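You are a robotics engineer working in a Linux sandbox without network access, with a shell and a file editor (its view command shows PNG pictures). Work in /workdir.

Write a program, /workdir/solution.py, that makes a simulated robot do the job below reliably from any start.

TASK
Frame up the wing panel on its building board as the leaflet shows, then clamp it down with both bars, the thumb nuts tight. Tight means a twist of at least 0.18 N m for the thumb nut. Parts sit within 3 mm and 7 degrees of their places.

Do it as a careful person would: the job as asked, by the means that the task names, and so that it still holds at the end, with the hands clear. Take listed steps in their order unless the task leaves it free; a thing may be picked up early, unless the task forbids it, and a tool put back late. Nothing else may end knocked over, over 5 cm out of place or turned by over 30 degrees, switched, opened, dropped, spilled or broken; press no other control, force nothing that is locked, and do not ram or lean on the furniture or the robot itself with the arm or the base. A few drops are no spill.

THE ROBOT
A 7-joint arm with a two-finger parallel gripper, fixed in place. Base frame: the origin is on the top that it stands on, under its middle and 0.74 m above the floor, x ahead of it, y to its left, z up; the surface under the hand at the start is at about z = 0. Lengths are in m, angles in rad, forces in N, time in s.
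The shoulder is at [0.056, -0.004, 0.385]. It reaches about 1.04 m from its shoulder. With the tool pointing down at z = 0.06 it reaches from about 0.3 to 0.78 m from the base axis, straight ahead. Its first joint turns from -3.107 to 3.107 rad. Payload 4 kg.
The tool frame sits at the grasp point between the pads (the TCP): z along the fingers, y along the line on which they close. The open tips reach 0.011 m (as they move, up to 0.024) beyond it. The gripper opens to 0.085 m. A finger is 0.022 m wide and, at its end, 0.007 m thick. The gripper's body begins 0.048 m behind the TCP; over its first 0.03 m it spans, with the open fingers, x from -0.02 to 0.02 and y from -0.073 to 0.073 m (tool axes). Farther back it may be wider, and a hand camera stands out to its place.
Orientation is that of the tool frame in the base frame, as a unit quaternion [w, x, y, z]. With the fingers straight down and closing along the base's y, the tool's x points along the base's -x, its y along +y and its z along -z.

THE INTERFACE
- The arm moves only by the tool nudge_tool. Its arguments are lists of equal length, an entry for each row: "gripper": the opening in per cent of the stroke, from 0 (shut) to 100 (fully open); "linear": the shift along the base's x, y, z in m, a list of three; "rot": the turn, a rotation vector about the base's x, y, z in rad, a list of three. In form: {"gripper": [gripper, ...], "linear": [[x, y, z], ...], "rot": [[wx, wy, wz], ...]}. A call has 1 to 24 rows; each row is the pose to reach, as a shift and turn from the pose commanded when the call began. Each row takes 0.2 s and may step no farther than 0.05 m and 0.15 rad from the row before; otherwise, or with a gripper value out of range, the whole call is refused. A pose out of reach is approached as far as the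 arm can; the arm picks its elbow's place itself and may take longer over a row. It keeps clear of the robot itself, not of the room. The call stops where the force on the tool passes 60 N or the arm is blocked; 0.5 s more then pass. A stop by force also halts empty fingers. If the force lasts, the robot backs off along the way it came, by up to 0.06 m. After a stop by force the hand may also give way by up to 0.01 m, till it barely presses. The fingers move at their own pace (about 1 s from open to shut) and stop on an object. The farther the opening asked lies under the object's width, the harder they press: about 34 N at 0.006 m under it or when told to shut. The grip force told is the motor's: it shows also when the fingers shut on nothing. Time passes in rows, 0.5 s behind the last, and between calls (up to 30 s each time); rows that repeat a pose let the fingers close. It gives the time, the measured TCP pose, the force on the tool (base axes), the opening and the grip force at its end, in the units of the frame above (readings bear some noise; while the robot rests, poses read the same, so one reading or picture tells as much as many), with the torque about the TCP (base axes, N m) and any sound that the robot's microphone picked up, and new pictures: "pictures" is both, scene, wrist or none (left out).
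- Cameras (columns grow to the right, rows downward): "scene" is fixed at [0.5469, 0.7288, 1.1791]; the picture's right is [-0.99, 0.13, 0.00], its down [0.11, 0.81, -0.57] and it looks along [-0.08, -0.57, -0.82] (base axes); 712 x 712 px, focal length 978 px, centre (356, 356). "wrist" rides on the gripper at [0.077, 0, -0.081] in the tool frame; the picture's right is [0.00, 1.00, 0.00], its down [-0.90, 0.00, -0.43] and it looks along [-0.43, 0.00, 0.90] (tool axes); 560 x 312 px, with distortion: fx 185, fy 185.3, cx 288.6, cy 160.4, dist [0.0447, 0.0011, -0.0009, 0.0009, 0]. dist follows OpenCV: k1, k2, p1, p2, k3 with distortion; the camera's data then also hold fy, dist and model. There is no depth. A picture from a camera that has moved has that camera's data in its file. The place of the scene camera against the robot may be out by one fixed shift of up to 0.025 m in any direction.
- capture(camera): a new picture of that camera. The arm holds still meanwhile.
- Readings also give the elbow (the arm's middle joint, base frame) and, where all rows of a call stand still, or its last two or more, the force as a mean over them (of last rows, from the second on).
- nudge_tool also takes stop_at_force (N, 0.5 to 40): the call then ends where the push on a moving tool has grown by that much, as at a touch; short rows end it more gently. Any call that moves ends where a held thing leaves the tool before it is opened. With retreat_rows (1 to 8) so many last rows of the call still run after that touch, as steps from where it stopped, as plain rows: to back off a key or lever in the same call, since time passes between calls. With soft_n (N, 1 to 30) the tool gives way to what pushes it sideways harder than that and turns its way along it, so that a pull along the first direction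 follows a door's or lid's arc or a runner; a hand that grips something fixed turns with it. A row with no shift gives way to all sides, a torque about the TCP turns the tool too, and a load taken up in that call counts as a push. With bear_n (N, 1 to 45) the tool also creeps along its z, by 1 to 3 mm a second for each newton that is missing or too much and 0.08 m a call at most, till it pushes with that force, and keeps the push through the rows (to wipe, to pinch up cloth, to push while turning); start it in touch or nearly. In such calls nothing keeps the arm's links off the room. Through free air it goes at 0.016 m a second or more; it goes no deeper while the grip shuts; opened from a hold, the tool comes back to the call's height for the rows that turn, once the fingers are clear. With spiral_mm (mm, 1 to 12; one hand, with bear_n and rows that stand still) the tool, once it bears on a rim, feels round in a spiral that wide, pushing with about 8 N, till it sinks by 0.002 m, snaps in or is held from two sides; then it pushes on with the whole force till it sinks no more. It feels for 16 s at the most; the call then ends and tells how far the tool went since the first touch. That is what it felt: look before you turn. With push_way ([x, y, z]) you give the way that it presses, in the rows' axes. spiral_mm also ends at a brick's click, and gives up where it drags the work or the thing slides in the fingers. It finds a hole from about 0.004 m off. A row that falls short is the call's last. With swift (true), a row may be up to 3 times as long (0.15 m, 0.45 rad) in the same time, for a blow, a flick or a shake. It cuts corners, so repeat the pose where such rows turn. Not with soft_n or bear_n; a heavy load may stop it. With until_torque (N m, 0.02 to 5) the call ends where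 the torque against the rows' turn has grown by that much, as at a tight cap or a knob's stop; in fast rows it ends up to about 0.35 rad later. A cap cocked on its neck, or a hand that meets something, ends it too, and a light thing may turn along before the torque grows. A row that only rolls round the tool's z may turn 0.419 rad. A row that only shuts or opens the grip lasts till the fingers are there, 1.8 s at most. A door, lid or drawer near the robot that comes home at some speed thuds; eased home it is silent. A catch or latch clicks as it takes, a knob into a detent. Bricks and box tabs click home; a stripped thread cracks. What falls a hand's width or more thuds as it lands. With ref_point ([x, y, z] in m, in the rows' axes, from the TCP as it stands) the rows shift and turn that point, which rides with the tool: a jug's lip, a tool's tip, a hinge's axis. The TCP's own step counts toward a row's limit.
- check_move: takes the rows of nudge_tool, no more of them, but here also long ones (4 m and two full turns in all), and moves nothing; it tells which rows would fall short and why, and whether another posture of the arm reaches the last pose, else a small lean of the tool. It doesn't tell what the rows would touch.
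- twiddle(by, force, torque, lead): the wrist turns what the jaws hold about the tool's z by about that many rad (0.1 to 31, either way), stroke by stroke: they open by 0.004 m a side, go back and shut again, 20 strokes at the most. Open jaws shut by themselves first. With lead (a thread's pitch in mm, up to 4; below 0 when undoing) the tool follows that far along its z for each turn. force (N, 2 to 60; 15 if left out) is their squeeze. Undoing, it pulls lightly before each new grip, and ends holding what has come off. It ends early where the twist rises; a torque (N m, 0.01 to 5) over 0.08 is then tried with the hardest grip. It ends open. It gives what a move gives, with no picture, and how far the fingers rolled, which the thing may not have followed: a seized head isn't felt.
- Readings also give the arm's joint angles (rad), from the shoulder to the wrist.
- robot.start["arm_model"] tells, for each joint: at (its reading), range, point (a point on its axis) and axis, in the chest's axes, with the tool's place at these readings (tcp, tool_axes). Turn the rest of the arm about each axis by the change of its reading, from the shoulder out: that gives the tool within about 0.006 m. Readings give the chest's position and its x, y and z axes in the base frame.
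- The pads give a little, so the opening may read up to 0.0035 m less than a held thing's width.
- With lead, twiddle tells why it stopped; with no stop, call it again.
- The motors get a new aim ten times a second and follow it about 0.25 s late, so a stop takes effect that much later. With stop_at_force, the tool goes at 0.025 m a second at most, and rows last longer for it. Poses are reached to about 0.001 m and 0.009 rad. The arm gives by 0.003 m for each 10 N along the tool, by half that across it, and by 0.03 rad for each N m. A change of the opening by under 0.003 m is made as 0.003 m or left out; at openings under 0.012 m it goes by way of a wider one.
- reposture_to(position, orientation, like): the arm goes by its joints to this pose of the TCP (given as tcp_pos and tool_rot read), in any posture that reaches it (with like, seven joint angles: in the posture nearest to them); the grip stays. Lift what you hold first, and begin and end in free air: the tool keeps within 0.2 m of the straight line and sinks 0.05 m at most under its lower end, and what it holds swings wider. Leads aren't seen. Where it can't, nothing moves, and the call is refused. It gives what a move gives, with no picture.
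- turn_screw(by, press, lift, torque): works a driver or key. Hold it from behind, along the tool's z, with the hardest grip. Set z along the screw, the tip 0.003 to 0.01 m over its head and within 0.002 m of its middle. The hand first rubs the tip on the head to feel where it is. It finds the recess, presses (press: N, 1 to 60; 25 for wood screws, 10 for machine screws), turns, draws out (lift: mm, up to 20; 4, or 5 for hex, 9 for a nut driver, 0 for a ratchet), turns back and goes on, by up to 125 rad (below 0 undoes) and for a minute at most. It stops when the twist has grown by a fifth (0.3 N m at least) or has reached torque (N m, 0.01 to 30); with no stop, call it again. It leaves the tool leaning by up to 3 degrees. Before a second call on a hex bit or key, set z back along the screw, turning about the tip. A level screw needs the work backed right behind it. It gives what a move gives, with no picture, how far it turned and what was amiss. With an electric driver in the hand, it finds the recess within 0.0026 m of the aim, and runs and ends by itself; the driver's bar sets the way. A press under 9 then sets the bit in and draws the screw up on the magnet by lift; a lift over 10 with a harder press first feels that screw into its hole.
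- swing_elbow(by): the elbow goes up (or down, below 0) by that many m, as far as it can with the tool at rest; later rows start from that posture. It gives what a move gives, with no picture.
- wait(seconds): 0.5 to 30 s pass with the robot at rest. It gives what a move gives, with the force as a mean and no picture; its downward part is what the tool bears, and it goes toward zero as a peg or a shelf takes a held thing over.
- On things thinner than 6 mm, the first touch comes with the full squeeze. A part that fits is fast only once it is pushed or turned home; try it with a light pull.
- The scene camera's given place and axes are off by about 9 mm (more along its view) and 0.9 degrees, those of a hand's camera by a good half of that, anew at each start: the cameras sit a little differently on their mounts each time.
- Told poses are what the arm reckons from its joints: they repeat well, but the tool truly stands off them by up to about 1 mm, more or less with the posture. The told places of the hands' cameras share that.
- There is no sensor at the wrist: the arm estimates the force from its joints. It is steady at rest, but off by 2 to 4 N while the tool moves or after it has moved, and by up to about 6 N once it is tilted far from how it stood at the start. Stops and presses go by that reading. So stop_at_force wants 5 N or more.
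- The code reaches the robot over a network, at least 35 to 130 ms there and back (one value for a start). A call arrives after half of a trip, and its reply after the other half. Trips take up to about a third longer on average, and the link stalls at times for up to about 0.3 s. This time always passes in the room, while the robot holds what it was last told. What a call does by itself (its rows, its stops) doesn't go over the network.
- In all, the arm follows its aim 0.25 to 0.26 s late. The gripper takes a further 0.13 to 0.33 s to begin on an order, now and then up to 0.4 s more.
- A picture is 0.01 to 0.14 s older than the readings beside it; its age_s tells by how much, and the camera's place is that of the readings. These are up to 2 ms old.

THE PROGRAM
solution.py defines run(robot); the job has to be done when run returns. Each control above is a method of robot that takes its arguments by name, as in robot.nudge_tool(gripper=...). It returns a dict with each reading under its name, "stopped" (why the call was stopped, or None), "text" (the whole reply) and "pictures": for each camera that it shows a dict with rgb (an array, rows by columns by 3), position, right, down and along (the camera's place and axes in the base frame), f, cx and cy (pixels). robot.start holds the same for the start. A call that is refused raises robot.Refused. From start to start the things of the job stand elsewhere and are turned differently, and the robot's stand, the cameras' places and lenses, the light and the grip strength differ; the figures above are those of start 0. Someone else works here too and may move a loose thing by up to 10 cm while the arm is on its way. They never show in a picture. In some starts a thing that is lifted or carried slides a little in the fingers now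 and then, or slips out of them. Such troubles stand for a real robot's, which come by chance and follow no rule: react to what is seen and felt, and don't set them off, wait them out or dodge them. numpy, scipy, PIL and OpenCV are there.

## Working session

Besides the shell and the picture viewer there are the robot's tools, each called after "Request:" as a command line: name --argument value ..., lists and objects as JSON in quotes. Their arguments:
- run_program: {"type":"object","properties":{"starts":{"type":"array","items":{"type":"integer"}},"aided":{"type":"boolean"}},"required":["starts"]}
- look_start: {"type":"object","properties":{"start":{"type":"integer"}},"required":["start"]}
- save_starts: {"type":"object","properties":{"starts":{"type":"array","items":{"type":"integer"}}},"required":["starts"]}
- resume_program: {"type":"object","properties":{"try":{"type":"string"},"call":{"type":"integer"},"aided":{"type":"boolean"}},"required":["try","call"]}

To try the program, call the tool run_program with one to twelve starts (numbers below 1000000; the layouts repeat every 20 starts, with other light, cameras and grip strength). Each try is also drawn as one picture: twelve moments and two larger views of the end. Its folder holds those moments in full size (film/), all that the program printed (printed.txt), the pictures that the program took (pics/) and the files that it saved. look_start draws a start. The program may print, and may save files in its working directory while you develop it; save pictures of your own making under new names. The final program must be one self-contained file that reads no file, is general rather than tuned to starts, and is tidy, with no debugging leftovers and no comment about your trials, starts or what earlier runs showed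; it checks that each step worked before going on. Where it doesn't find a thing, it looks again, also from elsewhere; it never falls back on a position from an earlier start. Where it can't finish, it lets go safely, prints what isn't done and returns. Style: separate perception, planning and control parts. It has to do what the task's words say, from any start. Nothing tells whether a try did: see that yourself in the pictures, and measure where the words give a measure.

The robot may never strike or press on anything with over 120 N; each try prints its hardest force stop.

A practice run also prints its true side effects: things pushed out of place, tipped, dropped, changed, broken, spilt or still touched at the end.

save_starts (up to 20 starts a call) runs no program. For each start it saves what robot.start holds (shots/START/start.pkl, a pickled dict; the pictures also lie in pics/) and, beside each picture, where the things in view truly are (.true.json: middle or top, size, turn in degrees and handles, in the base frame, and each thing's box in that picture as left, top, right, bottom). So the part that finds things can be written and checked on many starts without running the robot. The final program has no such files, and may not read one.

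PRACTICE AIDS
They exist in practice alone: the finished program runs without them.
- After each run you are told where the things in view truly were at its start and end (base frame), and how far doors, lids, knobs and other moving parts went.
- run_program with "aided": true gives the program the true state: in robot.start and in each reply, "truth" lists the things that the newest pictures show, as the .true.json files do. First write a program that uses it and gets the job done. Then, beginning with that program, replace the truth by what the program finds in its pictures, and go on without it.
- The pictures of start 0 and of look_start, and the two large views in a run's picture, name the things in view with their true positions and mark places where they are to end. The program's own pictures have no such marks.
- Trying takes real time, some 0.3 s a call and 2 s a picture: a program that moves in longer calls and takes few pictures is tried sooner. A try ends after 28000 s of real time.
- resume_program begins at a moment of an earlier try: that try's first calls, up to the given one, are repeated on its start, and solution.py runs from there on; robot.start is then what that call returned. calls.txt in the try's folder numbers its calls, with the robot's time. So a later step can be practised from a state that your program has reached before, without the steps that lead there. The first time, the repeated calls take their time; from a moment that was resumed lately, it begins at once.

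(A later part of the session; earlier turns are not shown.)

```bash
cd /workdir; sed -n 296,368p src/c_perception.py; cat src/b_kit.py
```

```text
    LEAST_CONTRAST = 0.035

    def __init__(self, view, part, surroundings):
        kind, self.view, self.paint = part.kind, view, view.paints[part.kind.paint]
        if kind is NUT:
            self.paint = np.maximum(self.paint, view.glare)
        rays = kind.points - apply(inv(part.pose), view.eye)
        rim = ((kind.faces * rays).sum(axis=1) < 0) != ((kind.other_faces * rays).sum(axis=1) < 0)
        outward = unit(np.cross(rays, kind.tangents))
        outward *= np.sign((outward * (kind.faces + kind.other_faces)).sum(axis=1))[:, None]
        rim &= view.project(apply(part.pose, kind.points))[1]
        points, outward = kind.points[rim], outward[rim]
        pixel = norm(rays[rim], axis=1, keepdims=True) / view.picture["f"]
        inner, outer = (apply(part.pose, points + k * pixel * outward) - view.eye for k in (-1, 2))
        plain = np.isinf(Solids(part.solids).entry(view.eye, outer).min(axis=0))
        plain &= np.isinf(surroundings.alike.entry(view.eye, outer, 0.7 * MM).min(axis=0))
        for solids, ray in itertools.product((surroundings.hiding, view.hand), (inner, outer)):
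            plain &= solids.entry(view.eye, ray, 0.5 * MM).min(axis=0) > 0.985
        self.points, self.outward = points[plain], outward[plain]
        self.tangents = kind.tangents[rim][plain]

    def measure(self, at, reach):
        """How many pixels out each edge lies, whether it shows, and its motion with the part."""
        here, along, out = (self.view.project(apply(at, self.points + 0.2 * MM * way))[0]
                            for way in (0, self.tangents, self.outward))
        normals = unit(along - here)[:, ::-1] * (1, -1)
        zoom = ((out - here) * normals).sum(axis=1, keepdims=True) / (0.2 * MM)
        normals *= np.sign(zoom)
        offsets = np.arange(-reach - 1, reach + 1.1, 0.5)
        profiles = sample(self.paint, here[:, None] + offsets[:, None] * normals[:, None])
        drops, offsets = profiles[:, :-4] - profiles[:, 4:], offsets[2:-2]
        places, contrast, clear = peaks(drops * (1 - 0.3 * (offsets / reach) ** 2), offsets)
        for _ in range(2):
            places += self._off_middle(here + places[:, None] * normals, normals)
        slopes = np.abs(zoom) * np.hstack([self.outward, np.cross(self.points, self.outward)])
        return places, clear & (contrast > self.LEAST_CONTRAST), slopes

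    def _off_middle(self, pixels, normals):
        """How far beyond each pixel the colour is halfway from the part's to the ground's."""
        line = pixels[:, None] + np.linspace(-1.5, 1.5, 5)[:, None] * normals[:, None]
        colours = np.stack([sample(self.view.rgb[..., k], line) for k in range(3)], axis=-1)
        change = colours[:, 0] - colours[:, -1]
        middle = colours[:, 1:-1].mean(axis=1) - colours[:, [0, -1]].mean(axis=1)
        share = (middle * change).sum(axis=1) / (norm(change, axis=1) ** 2 + 0.003)
        return np.clip(3 * share, -0.5, 0.5)


Fit = namedtuple("Fit", "part support matches")
# How a fallen part may lie: its rolls about its long axis, and how far it may be off level.
ROLLS, SWAY = np.array([0, 90, -90, 45, -45, 135, -135, 180]) * DEG, 12 * DEG


def worth_of(fit):
    """A fit's support, discounted if it rests on few points or is sunk in the ground."""
    sunk = -GROUND.gap(fit.part.kind.prisms, fit.part.pose) / MM
    return fit.support * min(fit.matches / 25, 1) - 0.03 * max(sunk - 2, 0)


def is_possible(part, others):
    """Whether a part can lie so: neither within other things nor far from all of them."""
    things = Solids(TABLE + BOARD + solids_of(others))
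    spine = apply(part.pose, np.linspace(*part.kind.ends, 20))
    return (things.contain(spine, MM / 2).mean() < 0.5
            and things.gap(part.kind.prisms, part.pose) < 20 * MM)


def fit_part(guess, views, others, spread, reaches=(6, 4, 2.5, 2.5), axes=np.eye(3), slide=0.0):
    """Moves a guessed part onto its edges in the views, by about the spread.

    The spread's shifts and turns go by the given axes in the part's frame. The search may begin at
    some slide along the part. The fit's support is the share of the outline that the views bear out.
    """

# ======================================================================================
# The kit, the workplace and the hand
# ======================================================================================

# A way for a part to rest: turn takes its frame to one with z up, in which the rest is given.
Stance = namedtuple("Stance", "turn length width height hold")


class Kind:
    """A kind of part. Its frame is at its middle, with the axes that it has on the board.

    colour names the paint that shows it best and gives the range of its redness. along is its long
    axis. hold tells where on that axis, and how high, the fingertips take it. symmetries are the
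    turns that leave it as it is.
    """

    def __init__(self, name, prisms, colour, along, hold, symmetries=()):
        self.name, self.prisms = name, prisms
        self.paint, *self.redness = colour
        self.along, self.across = along, 1 - along
        self.axis = np.eye(3)[along]
        self.symmetries = [pose()] + [pose(turn=turn) for turn in symmetries]
        self.corners = np.vstack([prism.corners for prism in prisms])
        self.size = np.ptp(self.corners, axis=0)
        self.length, self.width, self.height = self.size[[along, 1 - along, 2]]
        self.is_long = self.length > 0.2
        self.ends = np.outer((-0.5, 0.5), self.length * self.axis)
        self.upright = Stance(pose(), self.length, self.width, self.height,
                              (hold[0] * self.axis + hold[1] * Z) * MM)
        self.stances = [self.upright]
        self.balance = np.average([prism.centroid for prism in prisms], axis=0,
                                  weights=[prism.volume for prism in prisms])
        for quarters in (1, 2, 3):
            width, height = np.roll((self.width, self.height), quarters)
            self.stances.append(Stance(pose(turn=quarters * np.pi / 2 * self.axis), self.length, width,
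                                       height, self.balance * self.axis - (height / 2 + MM) * Z))
        samples = []
        for start, end, face, other_face in (edge for prism in prisms for edge in prism.edges):
            count = int(np.clip(norm(end - start) / (3 * MM), 2, 40))
            samples += [(start + (end - start) * share, unit(end - start), face, other_face)
                        for share in (np.arange(count) + 1) / (count + 1)]
        self.points, self.tangents, self.faces, self.other_faces = np.swapaxes(samples, 0, 1)

    def rests(self):
        """The poses in which it lies steady, with its long axis level, on a top at z = 0."""
        section = (self.corners - self.balance) * (1 - self.axis)
        ring = section[ConvexHull(section[:, [self.across, 2]]).vertices]
        for start, end in zip(ring, np.roll(ring, -1, axis=0)):
            side = unit(end - start)
            if start @ side < 0 < end @ side:
                down = start - (start @ side) * side
                rest = pose(turn=np.arctan2(np.cross(Z, down) @ self.axis, -down[2]) * self.axis)
                yield raised(rest, -apply(rest, self.corners)[:, 2].min())


@dataclass(eq=False)
class Part:
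    """A part, or a seat for one.

    balks counts the times in a row that the fingers failed to take it, and put_backs the times that
    it sat badly in them.
    """

    kind: Kind
    pose: np.ndarray
    balks: int = 0
    put_backs: int = 0

    @property
    def middle(self):
        return self.pose[:3, 3]

    @property
    def axis(self):
        return self.pose[:3, self.kind.along]

    @property
    def solids(self):
        return placed(self.kind.prisms, self.pose)

    @property
    def stance(self):
        return max(self.kind.stances, key=lambda stance: (self.pose @ stance.turn)[2, 2])

    @property
    def bottom(self):
        return apply(self.pose, self.kind.corners)[:, 2].min()

    def level_axis(self):
        """Spins the frame of a tilted nut, which is round, until its long axis is level again."""
        if self.kind is NUT and abs(self.pose[2, 2]) < 0.9:
            self.pose = self.pose @ pose(turn=heading_of(self.pose[2]) * Z)

    def covers(self, point):
        """Whether a point lies in the part, or over or under it."""
        level = np.r_[point[:2], self.middle[2]]
        return (np.abs(apply(inv(self.pose), level)) < self.kind.size / 2 + 5 * MM).all()


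def solids_of(parts):
    return [solid for part in parts for solid in part.solids]


def spar_prisms(height):
    floor = -height / 2
    return [box((-193, 164), (-1.5, 1.5), (floor, -floor)),
            box((164, 193), (-1.5, 1.5), (floor, floor + 4)),
            box((170.5, 180.5), (-1.5, 1.5), (floor + 4, floor + 11))]


def strip_prisms(*section):
    return [Prism(0, -177, 177, section)]


LIGHT_WOOD, DARK_WOOD = ("warm", 0.1, 0.54), ("warm", 0.54, 0.73)
RED, GOLD, GREEN = ("warm", 0.73, 1.2), ("warm", 0.0, 0.54), ("green", -np.inf, np.inf)
HALF_TURNS = np.pi * np.eye(3)
RIB_PRISMS = [Prism(0, -1.5, 1.5, [
    (-51, -9.5), (51, -9.5), (51, -2), (34, 2.5), (19, 5.8), (3, 8.5), (-11, 9.5), (-21, 9.5),
    (-30, 8.6), (-38, 6.8), (-45, 4.3), (-51, 1)])]
TIP_PRISMS = [Prism(2, -5, 5, [
    (-18.5, 56), (-18.5, -56), (-2.3, -53.9), (9.5, -44.4), (16.4, -29.2), (18.6, -7.8),
    (17.6, 18.3), (11.5, 38.6), (-0.1, 50.9)])]

MAIN_SPAR = Kind("main spar", spar_prisms(16), DARK_WOOD, 0, (0, -6))
REAR_SPAR = Kind("rear spar", spar_prisms(11), LIGHT_WOOD, 0, (0, -4.5))
TRAILING_EDGE = Kind("trailing edge", strip_prisms((-11, -3.5), (11, -3.5), (11, -2), (-11, 3.5)),
                     LIGHT_WOOD, 0, (0, -6.5))
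LEADING_EDGE = Kind("leading edge", strip_prisms((3, -5.25), (3, 5.25), (0, 4.5), (-2.3, 2),
                                                 (-3, -0.5), (-3, -5.25)), LIGHT_WOOD, 0, (4, -6))
STRINGER = Kind("top stringer", [box((-177, 177), (-2.5, 2.5), (-3.5, 3.5))], RED, 0, (4, -5.5),
                HALF_TURNS)
ROOT_RIB = Kind("root rib", RIB_PRISMS, DARK_WOOD, 1, (4, -1.5))
WING_RIB = Kind("wing rib", RIB_PRISMS, LIGHT_WOOD, 1, (4, -3))
TIP_BLOCK = Kind("tip block", TIP_PRISMS, LIGHT_WOOD, 1, (22, 1))
SPARS, RIBS = (MAIN_SPAR, REAR_SPAR), (ROOT_RIB, WING_RIB)
BAR = Kind("bar", [box((-7, 7), (-86, 86), (-4, 4))], GREEN, 1, (0, -2), HALF_TURNS)
NUT = Kind("thumb nut", [cylinder(0, 0, 26, (-3.5, 6.5), sides=16), cylinder(0, 0, 14, (-6.5, -3.5))],
           GOLD, 1, (0, -2), [np.pi * Z])

RIB_STATIONS = np.arange(-187, 156, 38)
POST_STATIONS = (-130, 98)
PIN_Y, STUD_Y, STUD_TOP, COLLAR_WIDTH, COMB_TOP = -69, 85, 57, 12, 23

# The leaflet's steps, in their order: what goes in, and where its middle ends.
SEATS = [Part(kind, pose(np.array(middle) * MM)) for kind, middle in [
    (MAIN_SPAR, (-4, -21, 26)),
    (REAR_SPAR, (-4, 29, 23.5)),
    (TRAILING_EDGE, (-20, 62.2, 21.5)),
    *((ROOT_RIB, (x, 0, 27.5)) for x in RIB_STATIONS[:2]),
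    *((WING_RIB, (x, 0, 27.5)) for x in RIB_STATIONS[2:]),
    (LEADING_EDGE, (-20, -54, 23.25)),
    (STRINGER, (-20, 0, 32.5)),
    (TIP_BLOCK, (179.4, 3.4, 27)),
    *((BAR, (x, 8, 41)) for x in POST_STATIONS),
    *((NUT, (x, STUD_Y, 51.5)) for x in POST_STATIONS)]]
SEAT_PLAY, SEAT_TURN = 3 * MM, 7 * DEG

BOARD_X, BOARD_Y, BOARD_TOP, BOARD_RIM = (-207, 208), (-84, 99), 12, 4
# Lines printed on the plan, as (place, width).
RIB_LINES = [(x, 3) for x in RIB_STATIONS]
SPAN_LINES = [(-54, 6), (-21, 3), (0, 5), (29, 3), (62.2, 22)]
JIG_BLOCKS = [box((-205, -197.3), (-60, 75), (12, 25)),
              *(box((x - 4, x + 4), (-62.7, 78.6), (12, COMB_TOP)) for x in POST_STATIONS),
              *(box((x, x + 8), (y - 5, y + 5), (12, 25))
                for x, y in ((157.3, -54), (157.3, 62), (189.3, -21), (189.3, 29)))]
POSTS = [cylinder(x, y, diameter, zs) for x in POST_STATIONS
         for y, top in ((PIN_Y, 50), (STUD_Y, STUD_TOP))
         for diameter, zs in ((COLLAR_WIDTH, (12, 37)), (6.5, (37, top)))]
BOARD = placed([box(BOARD_X, BOARD_Y, (-50, BOARD_TOP)), *JIG_BLOCKS, *POSTS])
# What is as brown as the parts: the board's rim and the lines for the root ribs.
BROWN_PATCHES = placed([
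    *(box((x, x + way * BOARD_RIM), BOARD_Y, (0, BOARD_TOP)) for x, way in zip(BOARD_X, (1, -1))),
    *(box(BOARD_X, (y, y + way * BOARD_RIM), (0, BOARD_TOP)) for y, way in zip(BOARD_Y, (1, -1))),
    *(box((x - 1.5, x + 1.5), (-51, 51), (BOARD_TOP - 0.1, BOARD_TOP)) for x in RIB_STATIONS[:2])])
TABLE = placed([box((-2000, 2000), (-2000, 2000), (-50, 0))])
GROUND = Solids(TABLE + BOARD[:1])


def is_over_board(point):
    return BOARD_X[0] < point[0] / MM < BOARD_X[1] and BOARD_Y[0] < point[1] / MM < BOARD_Y[1]


# The piece of rack that goes with a part as it is laid out: how far its plate reaches along and
# across the part, where its two rails cross the part, and how high they stand.
Cradle = namedtuple("Cradle", "along across rails top")
CRADLES = {
    **dict.fromkeys(SPARS, Cradle((-133, 109), (-12, 12), (-126, 102), 16)),
    **dict.fromkeys((TRAILING_EDGE, LEADING_EDGE, STRINGER),
                    Cradle((-117, 125), (-15, 17), (-110, 118), 16)),
    **dict.fromkeys(RIBS, Cradle((-41, 44), (-13, 13), (-37, 39), 14.5)),
    TIP_BLOCK: Cradle((-58, 58), (-33, 99), (-35, 35), 12),
    BAR: Cradle((-61, 61), (-30, 30), (-50, 50), 12)}
PLATE_TOP, RAIL_WIDTH = 4, 7


def racks_under(parts):
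    """The plates and the rails of the racks that carry the parts."""
    plates, rails = [], []
    for part in parts:
        kind, cradle = part.kind, CRADLES.get(part.kind)
        if cradle and part.bottom > 6 * MM:
            at = pose((*part.middle[:2], 0), heading_of(part.pose[:3, 0]) * Z)
            order = slice(None, None, 1 if kind.along == 0 else -1)
            plates.append((box(*(cradle.along, cradle.across)[order], (0, PLATE_TOP)), at))
            for rail, reach in itertools.product(cradle.rails, np.clip(cradle.across, -30, 30)):
                along = rail - RAIL_WIDTH / 2, rail + RAIL_WIDTH / 2
                across = np.sign(reach) * (kind.width / MM + 1) / 2, reach
                rails.append((box(*(along, across)[order], (0, cradle.top)), at))
    return plates, rails


STROKE, FINGER_WIDTH = 85 * MM, 22 * MM
WRIST = np.array([0, 0, -309.5]) * MM
EYE = np.array([77, 0, -81]) * MM
HAND_BODY = [box((-42, 42), (-45, 45), (-320, -75)), box((-62, -30), (-22, 22), (-100, -55)),
             box((40, 102), (-25, 25), (-120, -68)), box((0, 82), (-47, 47), (-165, -112))]
ROBOT_STAND = [box((-100, 122), (-132, 222), (55, 102)), cylinder(0, 50, 190, (0, 55)),
               cylinder(60, 0, 110, (100, 440)), cylinder(-60, 170, 90, (100, 1200))]


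def backdrop(foot, end):
    """The leaflet's stand, from the line of its foot to its end, and the wall behind it."""
    stand = Prism(0, -900, 4, [(0, 0), (100, 285), (200, 0), (200, 285)])
    return placed([stand, box((-1500, 1500), (135, 400), (0, 1500))], pose((end, foot, 0)))


def tip_reach(opening):
    """How far the fingertips reach beyond the TCP."""
    link = 57 * MM
    return np.sqrt(link ** 2 - (opening / 2 - 5 * MM) ** 2) - 32.8 * MM


@functools.lru_cache(maxsize=None)
def finger_prisms(opening):
    inner, tip = opening / 2 / MM, tip_reach(opening) / MM
    prisms = []
    for side in (1, -1):
        outlines = (
            (11, itertools.product((inner, inner + 7), (tip - 38, tip))),
            (7, itertools.product((inner + 7, inner + 13), (tip - 44, tip - 6))),
            (17, [(inner + 2.5, tip - 35), (inner + 14, tip - 35), (20, -90), (6, -90)]),
            (12, [(inner + 12, tip - 44), (inner + 30, tip - 42), (inner + 33, tip - 50),
                  (max(66, inner + 30), -66), (30, -90)]))
        prisms += [Prism(0, -half, half, np.array(list(outline)) * (side, 1))
                   for half, outline in outlines]
    return prisms


@functools.lru_cache(maxsize=None)
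def jaw_prisms(opening):
    """The space between the pads."""
    inner, tip = opening / 2 / MM, tip_reach(opening) / MM
    return [box((-11, 11), (-inner, inner), (tip - 38, tip))]
```

```bash
cd /workdir; cat src/d_planning.py; cat dev/rv.py; cat dev/st.sh dev/t75.py
```

```text
# ======================================================================================
# Planning
# ======================================================================================

class Chain:
    """The arm's kinematics, in the base frame."""

    def __init__(self, start):
        model, chest = start["arm_model"], np.array(start["chest position"])
        self.home = np.array(model["at"])
        self.points, self.axes = np.array(model["point"]) + chest, unit(np.array(model["axis"]))
        self.limits = np.array(model["range"])
        self.tool = pose_from_axes(model["tcp"] + chest, model["tool_axes"])
        self.shoulder = np.r_[self.points[0, :2], self.points[1, 2]]

    def forward(self, joints):
        """The tool's pose, and its motion for a turn of each joint."""
        link, points, axes = np.eye(4), [], []
        for point, axis, angle in zip(self.points, self.axes, joints - self.home):
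            points.append(apply(link, point))
            axes.append(link[:3, :3] @ axis)
            link = link @ pose(point, axis * angle) @ pose(-point)
        tool = link @ self.tool
        return tool, np.vstack([np.cross(axes, tool[:3, 3] - points).T, np.transpose(axes)])

    def posture(self, goal):
        """Joint angles with the elbow up that bring the tool to a pose, or None."""
        bearing = heading_of(apply(goal, WRIST) - self.shoulder)
        heading, tilt = heading_and_tilt(goal)
        joints = np.array([bearing, 0.8, 0, 1.8, 0, 0.6 - norm(tilt), wrapped(heading - bearing)])
        for _ in range(80):
            tool, slopes = self.forward(joints)
            miss = np.r_[goal[:3, 3] - tool[:3, 3], turn_of(goal @ inv(tool))]
            if norm(miss) < 1e-3:
                return joints
            step = slopes.T @ np.linalg.solve(slopes @ slopes.T + 1e-4 * np.eye(6), miss)
            joints = np.clip(joints + step / max(1, norm(step) / 0.4), *(self.limits.T * 0.98))
        return None


def misfit(part, seat):
    """How far a part is from a seat, as a share of what is allowed."""
    kind = part.kind
    if kind is NUT:
        return max(norm(part.middle - seat.middle) / SEAT_PLAY,
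                   np.arccos(min(part.pose[2, 2], 1)) / SEAT_TURN)
    offsets = [inv(seat.pose) @ part.pose @ twin for twin in kind.symmetries]
    return min(max(norm(apply(offset, kind.ends) - kind.ends, axis=1).max() / SEAT_PLAY,
                   norm(offset[:3, 3]) / (0.75 * SEAT_PLAY), norm(turn_of(offset)) / SEAT_TURN)
               for offset in offsets)


def lies_askew(part, seat):
    """Whether a part has to be stood up before it can go to its seat.

    The pads do not square a tilted nut, and a tilted tip block rolls out of its shallow hold unless
    it hangs on its tenons.
    """
    return (part.kind in (NUT, TIP_BLOCK) and part.pose[2, 2] < np.cos(10 * DEG)
            and norm((part.middle - seat.middle) * FLAT) > SEAT_PLAY)


def grip_on(stance, spot, heading, lean):
    """The tool's pose on a part in a stance: the pads down to a spot, leaning along themselves."""
    depth = stance.height / 2 - spot[2]
    sine, cosine = abs(np.sin(lean)) + 1e-9, np.cos(lean)
    inset = max((min(depth / sine, FINGER_WIDTH) * cosine - depth * sine / cosine) / 2,
                FINGER_WIDTH * cosine - stance.length / 2)
    low_side = -X if lean > 0 else X
    corner = tool_pose(spot, heading) @ pose(inset * low_side, lean * Y)
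    return corner @ pose(-FINGER_WIDTH / 2 * low_side - tip_reach(stance.width) * Z)


def showing(seat, grip):
    """A pose near a seat in which the camera sees the held part's near end against plain ground."""
    kind = seat.kind
    at = pose((60 * MM if kind is TIP_BLOCK else -10 * MM * np.sign(seat.middle[0]), 0, 45 * MM))
    at = at @ seat.pose
    if kind in RIBS:
        eye = apply(at @ grip, EYE)
        end = min(apply(at, kind.ends), key=lambda end: norm(end - eye))
        behind = end + (end - eye) * (end[2] - 24 * MM) / (eye[2] - end[2])
        at = pose((np.sign(end[1]) * 41 * MM - behind[1]) * Y) @ at
    return at @ grip


# A place for the pads on a part: the frame that the hand is square to, the fingertips' spot and the
# hand's heading in it, the opening to come with, and how awkward the place is.
Bite = namedtuple("Bite", "frame spot heading opening cost")
# grip is the tool's pose in the frame of the held part; pick is its pose as the fingers shut.
Grasp = namedtuple("Grasp", "grip pick bite")


class NoGrasp(Trouble):
    """The part cannot be taken from where it lies."""


# How far the pads may be from their usual place on a part: slides along it, the most skew across
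# it, and leans along it.
Leeway = namedtuple("Leeway", "slides skew leans", defaults=[np.arange(-50, 51, 2.5)])
EXACT = Leeway(both_ways(0, 3, 6, 12, 24, 38), 9)
LOOSE = Leeway(EXACT.slides + both_ways(18, 30, 44, 60, 100, 140, 156, 168), 72)
COARSE = Leeway(both_ways(0, 24, 44, 168), 9, both_ways(0, 10, 20, 35, 50))
LEANING = Leeway([0], 9, both_ways(40, 45, 50))
# Pads that take a flat rib by its edges keep hold of it only near its nose.
RIB_NOSE = Leeway([-20, -25, -30, -35], 20)


class Clutter:
    """What stands round a part, and where that leaves the fingers room."""

    SPARES = np.array([11, 7, 4]) * MM

    def __init__(self, plates, obstacles, others):
        self.ground = Solids(TABLE + BOARD[:1] + plates)
        self.things = Solids(BOARD[1:] + obstacles + solids_of(others))
        self.all = Solids(BOARD + plates + obstacles + solids_of(others))
        self.parts = Solids(BOARD[1:2] + solids_of(others))

    def admits(self, tool, opening):
        opening = round(opening, 3)
        fingers = finger_prisms(opening)
        return (self.things.gap(fingers, tool) > 0.3 * MM and self.ground.gap(fingers, tool) > -2 * MM
                and self.parts.gap(jaw_prisms(opening), tool) > 0)

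    @staticmethod
    def places(part, stance, leeway):
        """The hand's headings on a part, slides along it, and skews to it.

        Skewed pads turn a part square to themselves, unless they near the diagonal of its section.
        """
        kind, level = part.kind, part.pose @ stance.turn
        is_round = kind is NUT and stance.width > stance.height
        headings = heading_of(kind.axis) + np.arange(0, 180, 15 if is_round else 180) * DEG
        tipped = np.arctan2(level[2, :3] @ np.cross(Z, kind.axis), level[2, 2]) / DEG
        most = np.clip(79 - np.arctan2(stance.width, stance.height) / DEG, 20, None)
        skews = np.r_[both_ways(0, 3, 6, 9), -np.sign(tipped) * np.arange(
            12, min(abs(tipped) + 3, most, leeway.skew + 1), 3)]
        slides = np.array([0] if kind is NUT else leeway.slides)
        return itertools.product(headings, slides * MM, [0] if is_round else skews * DEG)

    @staticmethod
    def spans(kind, stance, slide, skew, leeway):
        """Spots for the fingertips at a place on a part, the deepest first, and the width there."""
        spot = stance.hold + slide * kind.axis
        if abs(spot @ kind.axis) > kind.length / 2 - 6 * MM:
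            return
        if stance is kind.upright and abs(skew) < 10 * DEG:
            if kind in (TIP_BLOCK, NUT) and leeway is not EXACT:
                yield spot * FLAT - stance.height / 2 * Z, stance.width
            yield spot, stance.width
            return
        points = apply(inv(stance.turn @ pose(turn=skew * kind.axis)), kind.points)
        section = points[np.abs((points - spot) @ kind.axis) < FINGER_WIDTH / 2]
        low, size = section.min(axis=0), np.ptp(section, axis=0)
        spot[kind.across] = (low + size / 2)[kind.across]
        for rise in (0, size[2] / 3) if abs(skew) < 30 * DEG else (MM,):
            yield np.r_[spot[:2], low[2] - MM + rise], size[kind.across]

    def bites(self, part, stance, leeway):
        """The places where the pads have room to take a part by the sides it has in a stance."""
        kind = part.kind
        favourite = (0, 0, 24, -24)[part.balks % 4] * MM
        for heading, slide, skew in self.places(part, stance, leeway):
            frame = part.pose @ stance.turn @ pose(turn=skew * kind.axis)
            if frame[2, 2] < np.cos((100 if kind is NUT else 58) * DEG):
                continue
            for rank, (spot, width) in enumerate(self.spans(kind, stance, slide, skew, leeway)):
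                point = apply(frame, spot)
                spot[2] += np.clip(self.ground.top_at(point) - MM - point[2], 0, stance.height / 2)
                tool = min((frame @ grip_on(stance, spot, heading, lean * DEG)
                            for lean in ((0,) if frame[2, 2] > 0.5 else (45, -45))),
                           key=lambda tool: tool[2, 2])
                if self.admits(tool, width + self.SPARES[-1]):
                    spare = next(spare for spare in self.SPARES if self.admits(tool, width + spare))
                    cost = abs(slide - favourite) / MM + 10 * rank + 5 * abs(skew) / DEG
                    yield Bite(frame, spot, heading, width + spare, cost)

    def clears_hand(self, tool):
        return min(solids.gap(HAND_BODY, tool) for solids in (self.ground, self.things)) > 3 * MM

    def has_room(self, part):
        return any(self.bites(part, part.stance, EXACT))


class Workspace:
    """Which poses the hand can take over the table, and the ways between them."""

    SPAN = 0.256, 0.725
    ROLL, BEND = 2.6, 110 * DEG
    TRAVEL_HEIGHT, APPROACH = 0.1, 0.03
    HUB = 0.08 * Y
    SIGHT = np.array([-np.sin(10 * DEG), 0, np.cos(10 * DEG)])

    def __init__(self, chain, board, leaflet):
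        self.shoulder = apply(inv(board), chain.shoulder)
        self.upper_arm, self.forearm = norm(np.diff(chain.points[1::2], axis=0), axis=1)
        self.leaflet, self.plates, self.rails = leaflet, [], []
        self.fixtures = Solids(placed(ROBOT_STAND, inv(board)) + backdrop(*leaflet))

    def clutter(self, others):
        return Clutter(self.plates, self.rails + backdrop(*self.leaflet), others)

    def is_on_table(self, point):
        foot, end = self.leaflet
        return point[1] < foot - 5 * MM or point[0] > end

    def stretch(self, tool):
        """The wrist's distance and bearing from the shoulder, and the hand's roll on the arm."""
        wrist = apply(tool, WRIST) - self.shoulder
        bearing = heading_of(wrist)
        return norm(wrist), bearing, wrapped(heading_and_tilt(tool)[0] - bearing)

    def reaches(self, tool):
        """Whether the arm gets to a pose without over-stretching, or over-turning its wrist."""
        span, bearing, roll = self.stretch(tool)
        if not self.SPAN[0] < span < self.SPAN[1] or abs(roll) > self.ROLL:
            return False
        droop = np.arccos((span + (self.forearm ** 2 - self.upper_arm ** 2) / span) / 2 / self.forearm)
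        pitch = np.arcsin((apply(tool, WRIST) - self.shoulder)[2] / span) - droop
        forearm = np.cos(pitch) * direction(bearing) + np.sin(pitch) * Z
        return forearm @ tool[:3, 2] > np.cos(self.BEND)

    def is_clear(self, tool, opening, margin):
        return self.fixtures.gap(HAND_BODY + finger_prisms(opening), tool) > margin

    def viewpoint(self, target, heading, tilt, distance):
        """A pose that looks at a target, as near to a heading and tilt as the arm can, or None."""
        outward = np.cross(-Z, direction(heading_of(target - self.shoulder)))
        options = itertools.product(np.arange(-40, 66, 5), np.arange(-150, 181, 30), (0, 0.04, 0.1))
        for lean, turn, back in sorted(options, key=lambda o: abs(o[0]) + abs(o[1]) / 4 + 300 * o[2]):
            tool = tool_pose(target, heading + turn * DEG, tilt + lean * DEG * outward)
            tool = tool @ pose(-EYE - (distance + back) * self.SIGHT)
            if (tool[2, 3] > self.TRAVEL_HEIGHT and self.reaches(tool)
                    and self.is_clear(tool, STROKE, 18 * MM)):
                return tool
        return None

    def unfolded(self, tool, least_span=SPAN[0]):
        """A pose moved outward, if need be, to where the wrist is so far from the shoulder."""
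        wrist = apply(tool, WRIST) - self.shoulder
        missing = np.sqrt(max(least_span ** 2 - wrist[2] ** 2, 0)) - norm(wrist[:2])
        return pose(max(missing, 0) * direction(heading_of(wrist))) @ tool

    def sweep(self, start, goal, last_joint):
        """Poses from start to goal: straight, unless that would fold or wind up the arm."""
        (span, bearing, roll), (end_span, end_bearing, end_roll) = map(self.stretch, (start, goal))
        (heading, tilt), (_, end_tilt) = map(heading_and_tilt, (start, goal))
        if abs(roll) > self.ROLL - 0.4 and abs(last_joint) > 1.5:
            roll = last_joint + wrapped(roll - last_joint)
        turn = end_roll - roll + wrapped(end_bearing - bearing)
        shift = goal[:3, 3] - start[:3, 3]
        count = int(max(norm(shift) / 0.036, (abs(turn) + norm(end_tilt - tilt)) / 0.1)) + 1
        least_span = min(span, end_span, self.SPAN[0] + 0.01)
        poses = []
        for share in np.arange(1, count) / count:
            tool = tool_pose(start[:3, 3] + share * shift, heading + share * turn,
                             tilt + share * (end_tilt - tilt))
            poses.append(self.unfolded(tool, least_span))
        return poses + [goal]

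    def hub(self, height, roll=0.0):
        """An easy pose over the board."""
        return tool_pose(self.HUB + height * Z, heading_of(self.HUB - self.shoulder) + roll)

    def route(self, start, goal, opening, last_joint, load=None):
        """Poses that lead up from the start, across and down to the goal.

        The load is a held part, with its pose in the tool's frame.
        """
        def is_clear(tool):
            lowest = min(apply(tool, prism.corners)[:, 2].min() for prism in HAND_BODY)
            return lowest > (STUD_TOP + 8) * MM and self.is_clear(tool, opening, 2 * MM) and (
                load is None or self.fixtures.gap(load.kind.prisms, tool @ load.pose) > 2 * MM)

        for height in self.TRAVEL_HEIGHT + np.arange(0, 0.26, 0.05):
            first, last = (raised(tool, max(height - tool[2, 3], 0)) for tool in (start, goal))
            hub = self.hub(max(height, last[2, 3]), self.stretch(last)[2])
            direct = self.sweep(first, last, last_joint)
            for across in (direct, self.sweep(first, hub, last_joint) + self.sweep(hub, last, 0)):
                if all(map(is_clear, across[1:])):
                    eased = [raised(start, rise) for rise in (8 * MM, 20 * MM)
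                             if start[2, 3] + rise < first[2, 3]]
                    return [*eased, first, *across, goal]
        raise Setback("there is no clear way for the hand")

    def can_work(self, tool, opening, margin):
        """Whether the hand can get to a pose from the free air over it, and back there."""
        tools = [tool] + [moved_to(tool, np.r_[at[:2, 3], self.TRAVEL_HEIGHT])
                          for at in (tool, backed(tool, self.APPROACH))]
        return (all(map(self.reaches, tools))
                and all(self.is_clear(at, round(opening, 3), margin) for at in tools))

    def suits(self, tool, opening, clutter):
        """Whether the hand can work at a pose, with the fingers so far open."""
        return (self.can_work(tool, opening, 3 * MM) and clutter.admits(tool, opening)
                and clutter.clears_hand(tool))

    def grasps(self, part, stance, clutter, leeway):
        """The grasps that can take a part by the sides it has in a stance, the handiest first."""
        options = []
        for bite in clutter.bites(part, stance, leeway):
            for heading in (bite.heading, bite.heading + np.pi):
                roll = self.stretch(bite.frame @ tool_pose(bite.spot, heading))[2]
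                options += [(bite.cost + 4 * abs(roll) + abs(lean), bite, heading, lean)
                            for lean in leeway.leans]
        for _, bite, heading, lean in sorted(options, key=lambda option: option[0]):
            grip = grip_on(stance, bite.spot, heading, lean * DEG)
            if self.suits(bite.frame @ grip, bite.opening, clutter):
                yield Grasp(stance.turn @ grip, bite.frame @ grip, bite)

    def grasp(self, part, stance, others, goals, leeway):
        """A grasp that can take the part and leave it at one of the goals; and that goal."""
        clutter = self.clutter(others)
        for grasp in self.grasps(part, stance, clutter, leeway) if goals else ():
            for goal in goals:
                if self.suits(goal @ grasp.grip, stance.width + 4 * MM, clutter):
                    return grasp, goal
        raise NoGrasp(f"the {part.kind.name} cannot be taken from where it lies")

    @staticmethod
    def pressers(part):
        """Poses in which the shut fingertips bear on a part, upright or leaning from the leaflet."""
        kind, along = part.kind, unit(part.axis * FLAT)
        top = apply(part.pose, kind.corners * (1 - kind.axis))[:, 2].max()
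        tips = np.array([(x, y, tip_reach(0) / MM) for x in (-11, 11) for y in (-7, 7)]) * MM
        for tilt, slide, side, quarters in itertools.product(
                (0, 15, 30), (0, 15, -15, 30, -30), (0, 0.5, -0.5), (0, 2, 1, 3)):
            spot = np.r_[part.middle[:2], top - 1.5 * MM] + slide * MM * part.axis
            spot += side * part.stance.width * np.cross(Z, along)
            tool = tool_pose(spot, heading_of(along) + quarters * np.pi / 2, tilt * DEG * X)
            corners = apply(tool, tips)
            yield pose(spot - corners[corners[:, 2] < corners[:, 2].min() + MM].mean(axis=0)) @ tool

    def drags(self, part, others):
        """Ways to slide a part under the shut fingertips: their pose on it, and a shift.

        The shortest that bring the part to where it can be taken come first.
        """
        kind, clutter = part.kind, self.clutter(others)
        tightest = min(clutter.all.gap(kind.prisms, part.pose), 0) - MM
        along = unit(part.axis * FLAT)

        def can_press(tool):
            return clutter.all.gap(finger_prisms(0), tool) > MM / 2 and self.can_work(tool, 0, 3 * MM)

        pressers, options = list(filter(can_press, self.pressers(part))), []
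        for way in (np.cross(Z, along), np.cross(along, Z), along, -along):
            free, roomy, option = pressers, 0, None
            for shift in np.outer(np.r_[3:30:3, 30:160:6], way * MM):
                moved = Part(kind, pose(shift) @ part.pose)
                free = list(itertools.dropwhile(lambda tool: not can_press(pose(shift) @ tool), free))
                if roomy == 3 or not free or clutter.all.gap(kind.prisms, moved.pose) < tightest:
                    break
                roomy += any(self.grasps(moved, moved.stance, clutter, COARSE))
                option = (-roomy, norm(shift) if roomy else -norm(shift)), free[0], shift
            options += [option] if option else []
        return [option[1:] for option in sorted(options, key=lambda option: option[0])]

    def clearings(self, kind, others):
        """Spots on the table, in easy reach, where a part can lie: frames with x along it.

        A long part lies along the board. A short one lies across the arm, which can then take it
        either way round.
        """
        things = self.clutter(others).all
        room = [box((-kind.length / 2 / MM, kind.length / 2 / MM), (-15, 15), (1, 60))]
        points = ground_grid((0.05, 0.04), (0.45, 0.21), 35 * MM).reshape(-1, 3)
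        for point in sorted(points, key=lambda point: abs(norm((point - self.shoulder)[:2]) - 0.45)):
            bearing = heading_of(point - self.shoulder)
            spot = pose(point, (0 if kind.is_long else bearing + np.pi / 2) * Z)
            tools = [tool_pose(point, heading_of(way * spot[:3, 0])) for way in (1, -1)]
            if (min(things.gap(room, spot), self.fixtures.gap(room, spot)) > 20 * MM
                    and any(self.can_work(tool, STROKE, 10 * MM) for tool in tools)):
                yield spot

    def props(self, part, others):
        """Poses for a part on its side in which a finger can get under it, the handiest first.

        A rib has its nose on the board's near edge, and a spar lies across the combs. Other strips
        lie along that edge, stand out over one end of the board, and must not roll toward the edge.
        """
        kind, stance, length = part.kind, part.stance, part.kind.length / MM
        if kind in RIBS:
            places = [(x, BOARD_Y[0] - 30, BOARD_TOP, 180) for x in range(-190, 191, 20)]
        elif kind in SPARS:
            places = [(np.mean(POST_STATIONS), 41, COMB_TOP, yaw) for yaw in (0, 180)]
        else:
            y = PIN_Y - (COLLAR_WIDTH + stance.width / MM) / 2 - 1.2
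            section = apply(inv(stance.turn), kind.corners - kind.balance)
            base = section[section[:, 2] < section[:, 2].min() + 0.1 * MM, 1]
            places = [(x, y, BOARD_TOP, yaw) for yaw, way in ((0, 1), (180, -1))
                      if (way * base).min() < -2 * MM
                      for x in np.add(BOARD_X, np.array([1, -1]) * (length / 2 - 45))]
        rests = [pose(np.array(place) * MM + stance.height / 2 * Z, yaw * DEG * Z) @ inv(stance.turn)
                 for *place, yaw in places]
        things, clutter = Solids(placed(POSTS) + solids_of(others)), self.clutter(others)
        options = []
        for rest in sorted(rests, key=lambda at: abs(norm(at[:3, 3] - self.shoulder) - 0.6)):
            if (len(options) < 4 and things.gap(kind.prisms, rest) > (15 * MM if kind in RIBS else 0)
                    and self.fixtures.gap(kind.prisms, rest) > 15 * MM):
                grasps = self.grasps(Part(kind, rest), kind.upright, clutter, LOOSE)
                options += [(grasp.bite.cost // 20, rest) for grasp in itertools.islice(grasps, 1)]
        return [rest for _, rest in sorted(options, key=lambda option: option[0])]

    def rim_stands(self, berths, others):
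        """Of the poses for a nut on its rim, a few from which it can be stood up; at any spin."""
        clutter = self.clutter(others)
        handy = sorted(berths, key=lambda berth: -len(list(
            self.grasps(Part(NUT, berth), NUT.upright, clutter, LEANING))))
        return [berth @ pose(turn=spin * DEG * Z) for berth in handy[:6] for spin in range(0, 360, 30)]

    def ramp(self, upper_side, slope):
        """Two poses high over the table: one pointing down, and one with the fingers sloping up.

        In the second, the pad on the given side of the tool's y lies over the other one.
        """
        bearing = np.arcsin(-self.shoulder[1] / 0.77)
        bearing = np.pi - bearing if self.shoulder[0] > 0 else bearing
        outward, foot = direction(bearing), self.shoulder * FLAT
        heading = bearing + upper_side * np.pi / 2
        tilt = (np.pi / 2 + slope) * np.cross(-Z, outward)
        return (tool_pose(foot + 0.5 * outward + 0.25 * Z, heading),
                tool_pose(foot + 0.77 * outward + 0.33 * Z, heading, tilt))
# load a run of the real program
import pickle,cv2,numpy as np,os
from wing import *
from show import sheet
np.set_printoptions(precision=2,suppress=True,linewidth=200)
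K={s.kind.name:s.kind for s in SEATS}
class Run:
    def __init__(s,name):
        s.name=name; d=s.state=pickle.load(open(f'/workdir/runs/{name}/stateend.pkl','rb'))
        s.chain=Chain(d['start']); s.cal=Calibration(s.chain,None); s.cal.__dict__.update(d['cal']); s.TB=d['TB']
        s.S=pickle.load(open(f'/workdir/runs/{name}/shots.pkl','rb')); s._v={}
        if isinstance(s.cal.white,dict): s.cal.white=s.cal.white['wrist']
        s.space=Workspace(s.chain,s.cal.board,d['leaflet'])
        s.space.plates,s.space.rails=racks_under([Part(K[n],p) for n,p in d.get('home') or next(x[3] for x in s.S if x[3])])
    def view(s,i):
        if i not in s._v: s._v[i]=View(Shot(*s.S[i][1][1:]),s.cal)
        return s._v[i]
    def parts(s,i): return [Part(K[n],p) for n,p in s.S[i][3]]
    def truth(s,i):
        t=s.S[i][2]; t=t['things'] if isinstance(t,dict) else t
        return [(x['name'],apply(inv(s.TB),x['centre'])*1000,x['yaw']-np.degrees(heading_of(s.TB[:3,0])),x['tilt']) for x in t]
def tw(m):
    t=twist_of(m); return np.r_[t[:3]*1000,np.degrees(t[3:])]
def overlay(view,part,others,scale=3,reach=2.5,centre=None,size=None,paint=False):
    im=view.picture['rgb']
    if paint: im=np.dstack([np.clip(view.paints[part.kind.paint]*600+60,0,255).astype(np.uint8)]*3)
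    im=cv2.resize(im,None,fx=scale,fy=scale,interpolation=cv2.INTER_CUBIC).copy()
    o=Outline(view,part,Surroundings(others,part.kind.paint))
    if len(o.points):
        pl,sh,_=o.measure(part.pose,reach); px=view.project(apply(part.pose,o.points))[0]
        out=unit(view.project(apply(part.pose,o.points+0.2*MM*o.outward))[0]-px)
        for p,d,s_,n in zip(px,pl,sh,out):
            a=((p+0.5)*scale-0.5); b=((p+d*n+0.5)*scale-0.5)
            cv2.circle(im,tuple(np.int32(a*8)),10,(0,200,0) if s_ else (255,0,255),-1,cv2.LINE_AA,3)
            if s_: cv2.line(im,tuple(np.int32(a*8)),tuple(np.int32(b*8)),(255,0,0),1,cv2.LINE_AA,3)
    if centre is not None:
        c=(view.project(np.array(centre))[0]*scale).astype(int); w,h=size
        im=cv2.copyMakeBorder(im,h,h,w,w,0)[np.clip(c[1],0,im.shape[0])+h//2:,np.clip(c[0],0,im.shape[1])+w//2:][:h,:w]
    return im
#!/bin/bash
# st.sh run step : the log of one step
awk -v s="$2" '/^[0-9]+ [a-z]/{on=($1==s)} on' /workdir/runs/$1/log.txt | grep -v "settled\|^  File\|^    \+[a-z~^]\|^Trace" | sed 's/tcp_pos.*| torque/torque/; s/| stopped.*//; s/true-est/T-E/' | cut -c1-${3:-150}
from rv import *
import sys
out=[]
for spec in sys.argv[1:]:
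    n,i,x,y,z=spec.split(':'); R=Run(n.replace('_','_start')); v=R.view(int(i)); c=v.project(np.array([x,y,z],float)*MM)[0]
    im=cv2.copyMakeBorder(v.picture['rgb'],100,100,100,100,0); c=(c+100).astype(int)
    im=cv2.resize(im[c[1]-40:c[1]+40,c[0]-40:c[0]+40],None,fx=4,fy=4,interpolation=cv2.INTER_CUBIC); cv2.putText(im,n+':'+i,(2,12),0,0.45,(255,0,0)); out.append(im)
while len(out)%5: out.append(out[0]*0)
cv2.imwrite('../v/a.png',np.vstack([np.hstack(out[k:k+5]) for k in range(0,len(out),5)])[...,::-1])
```

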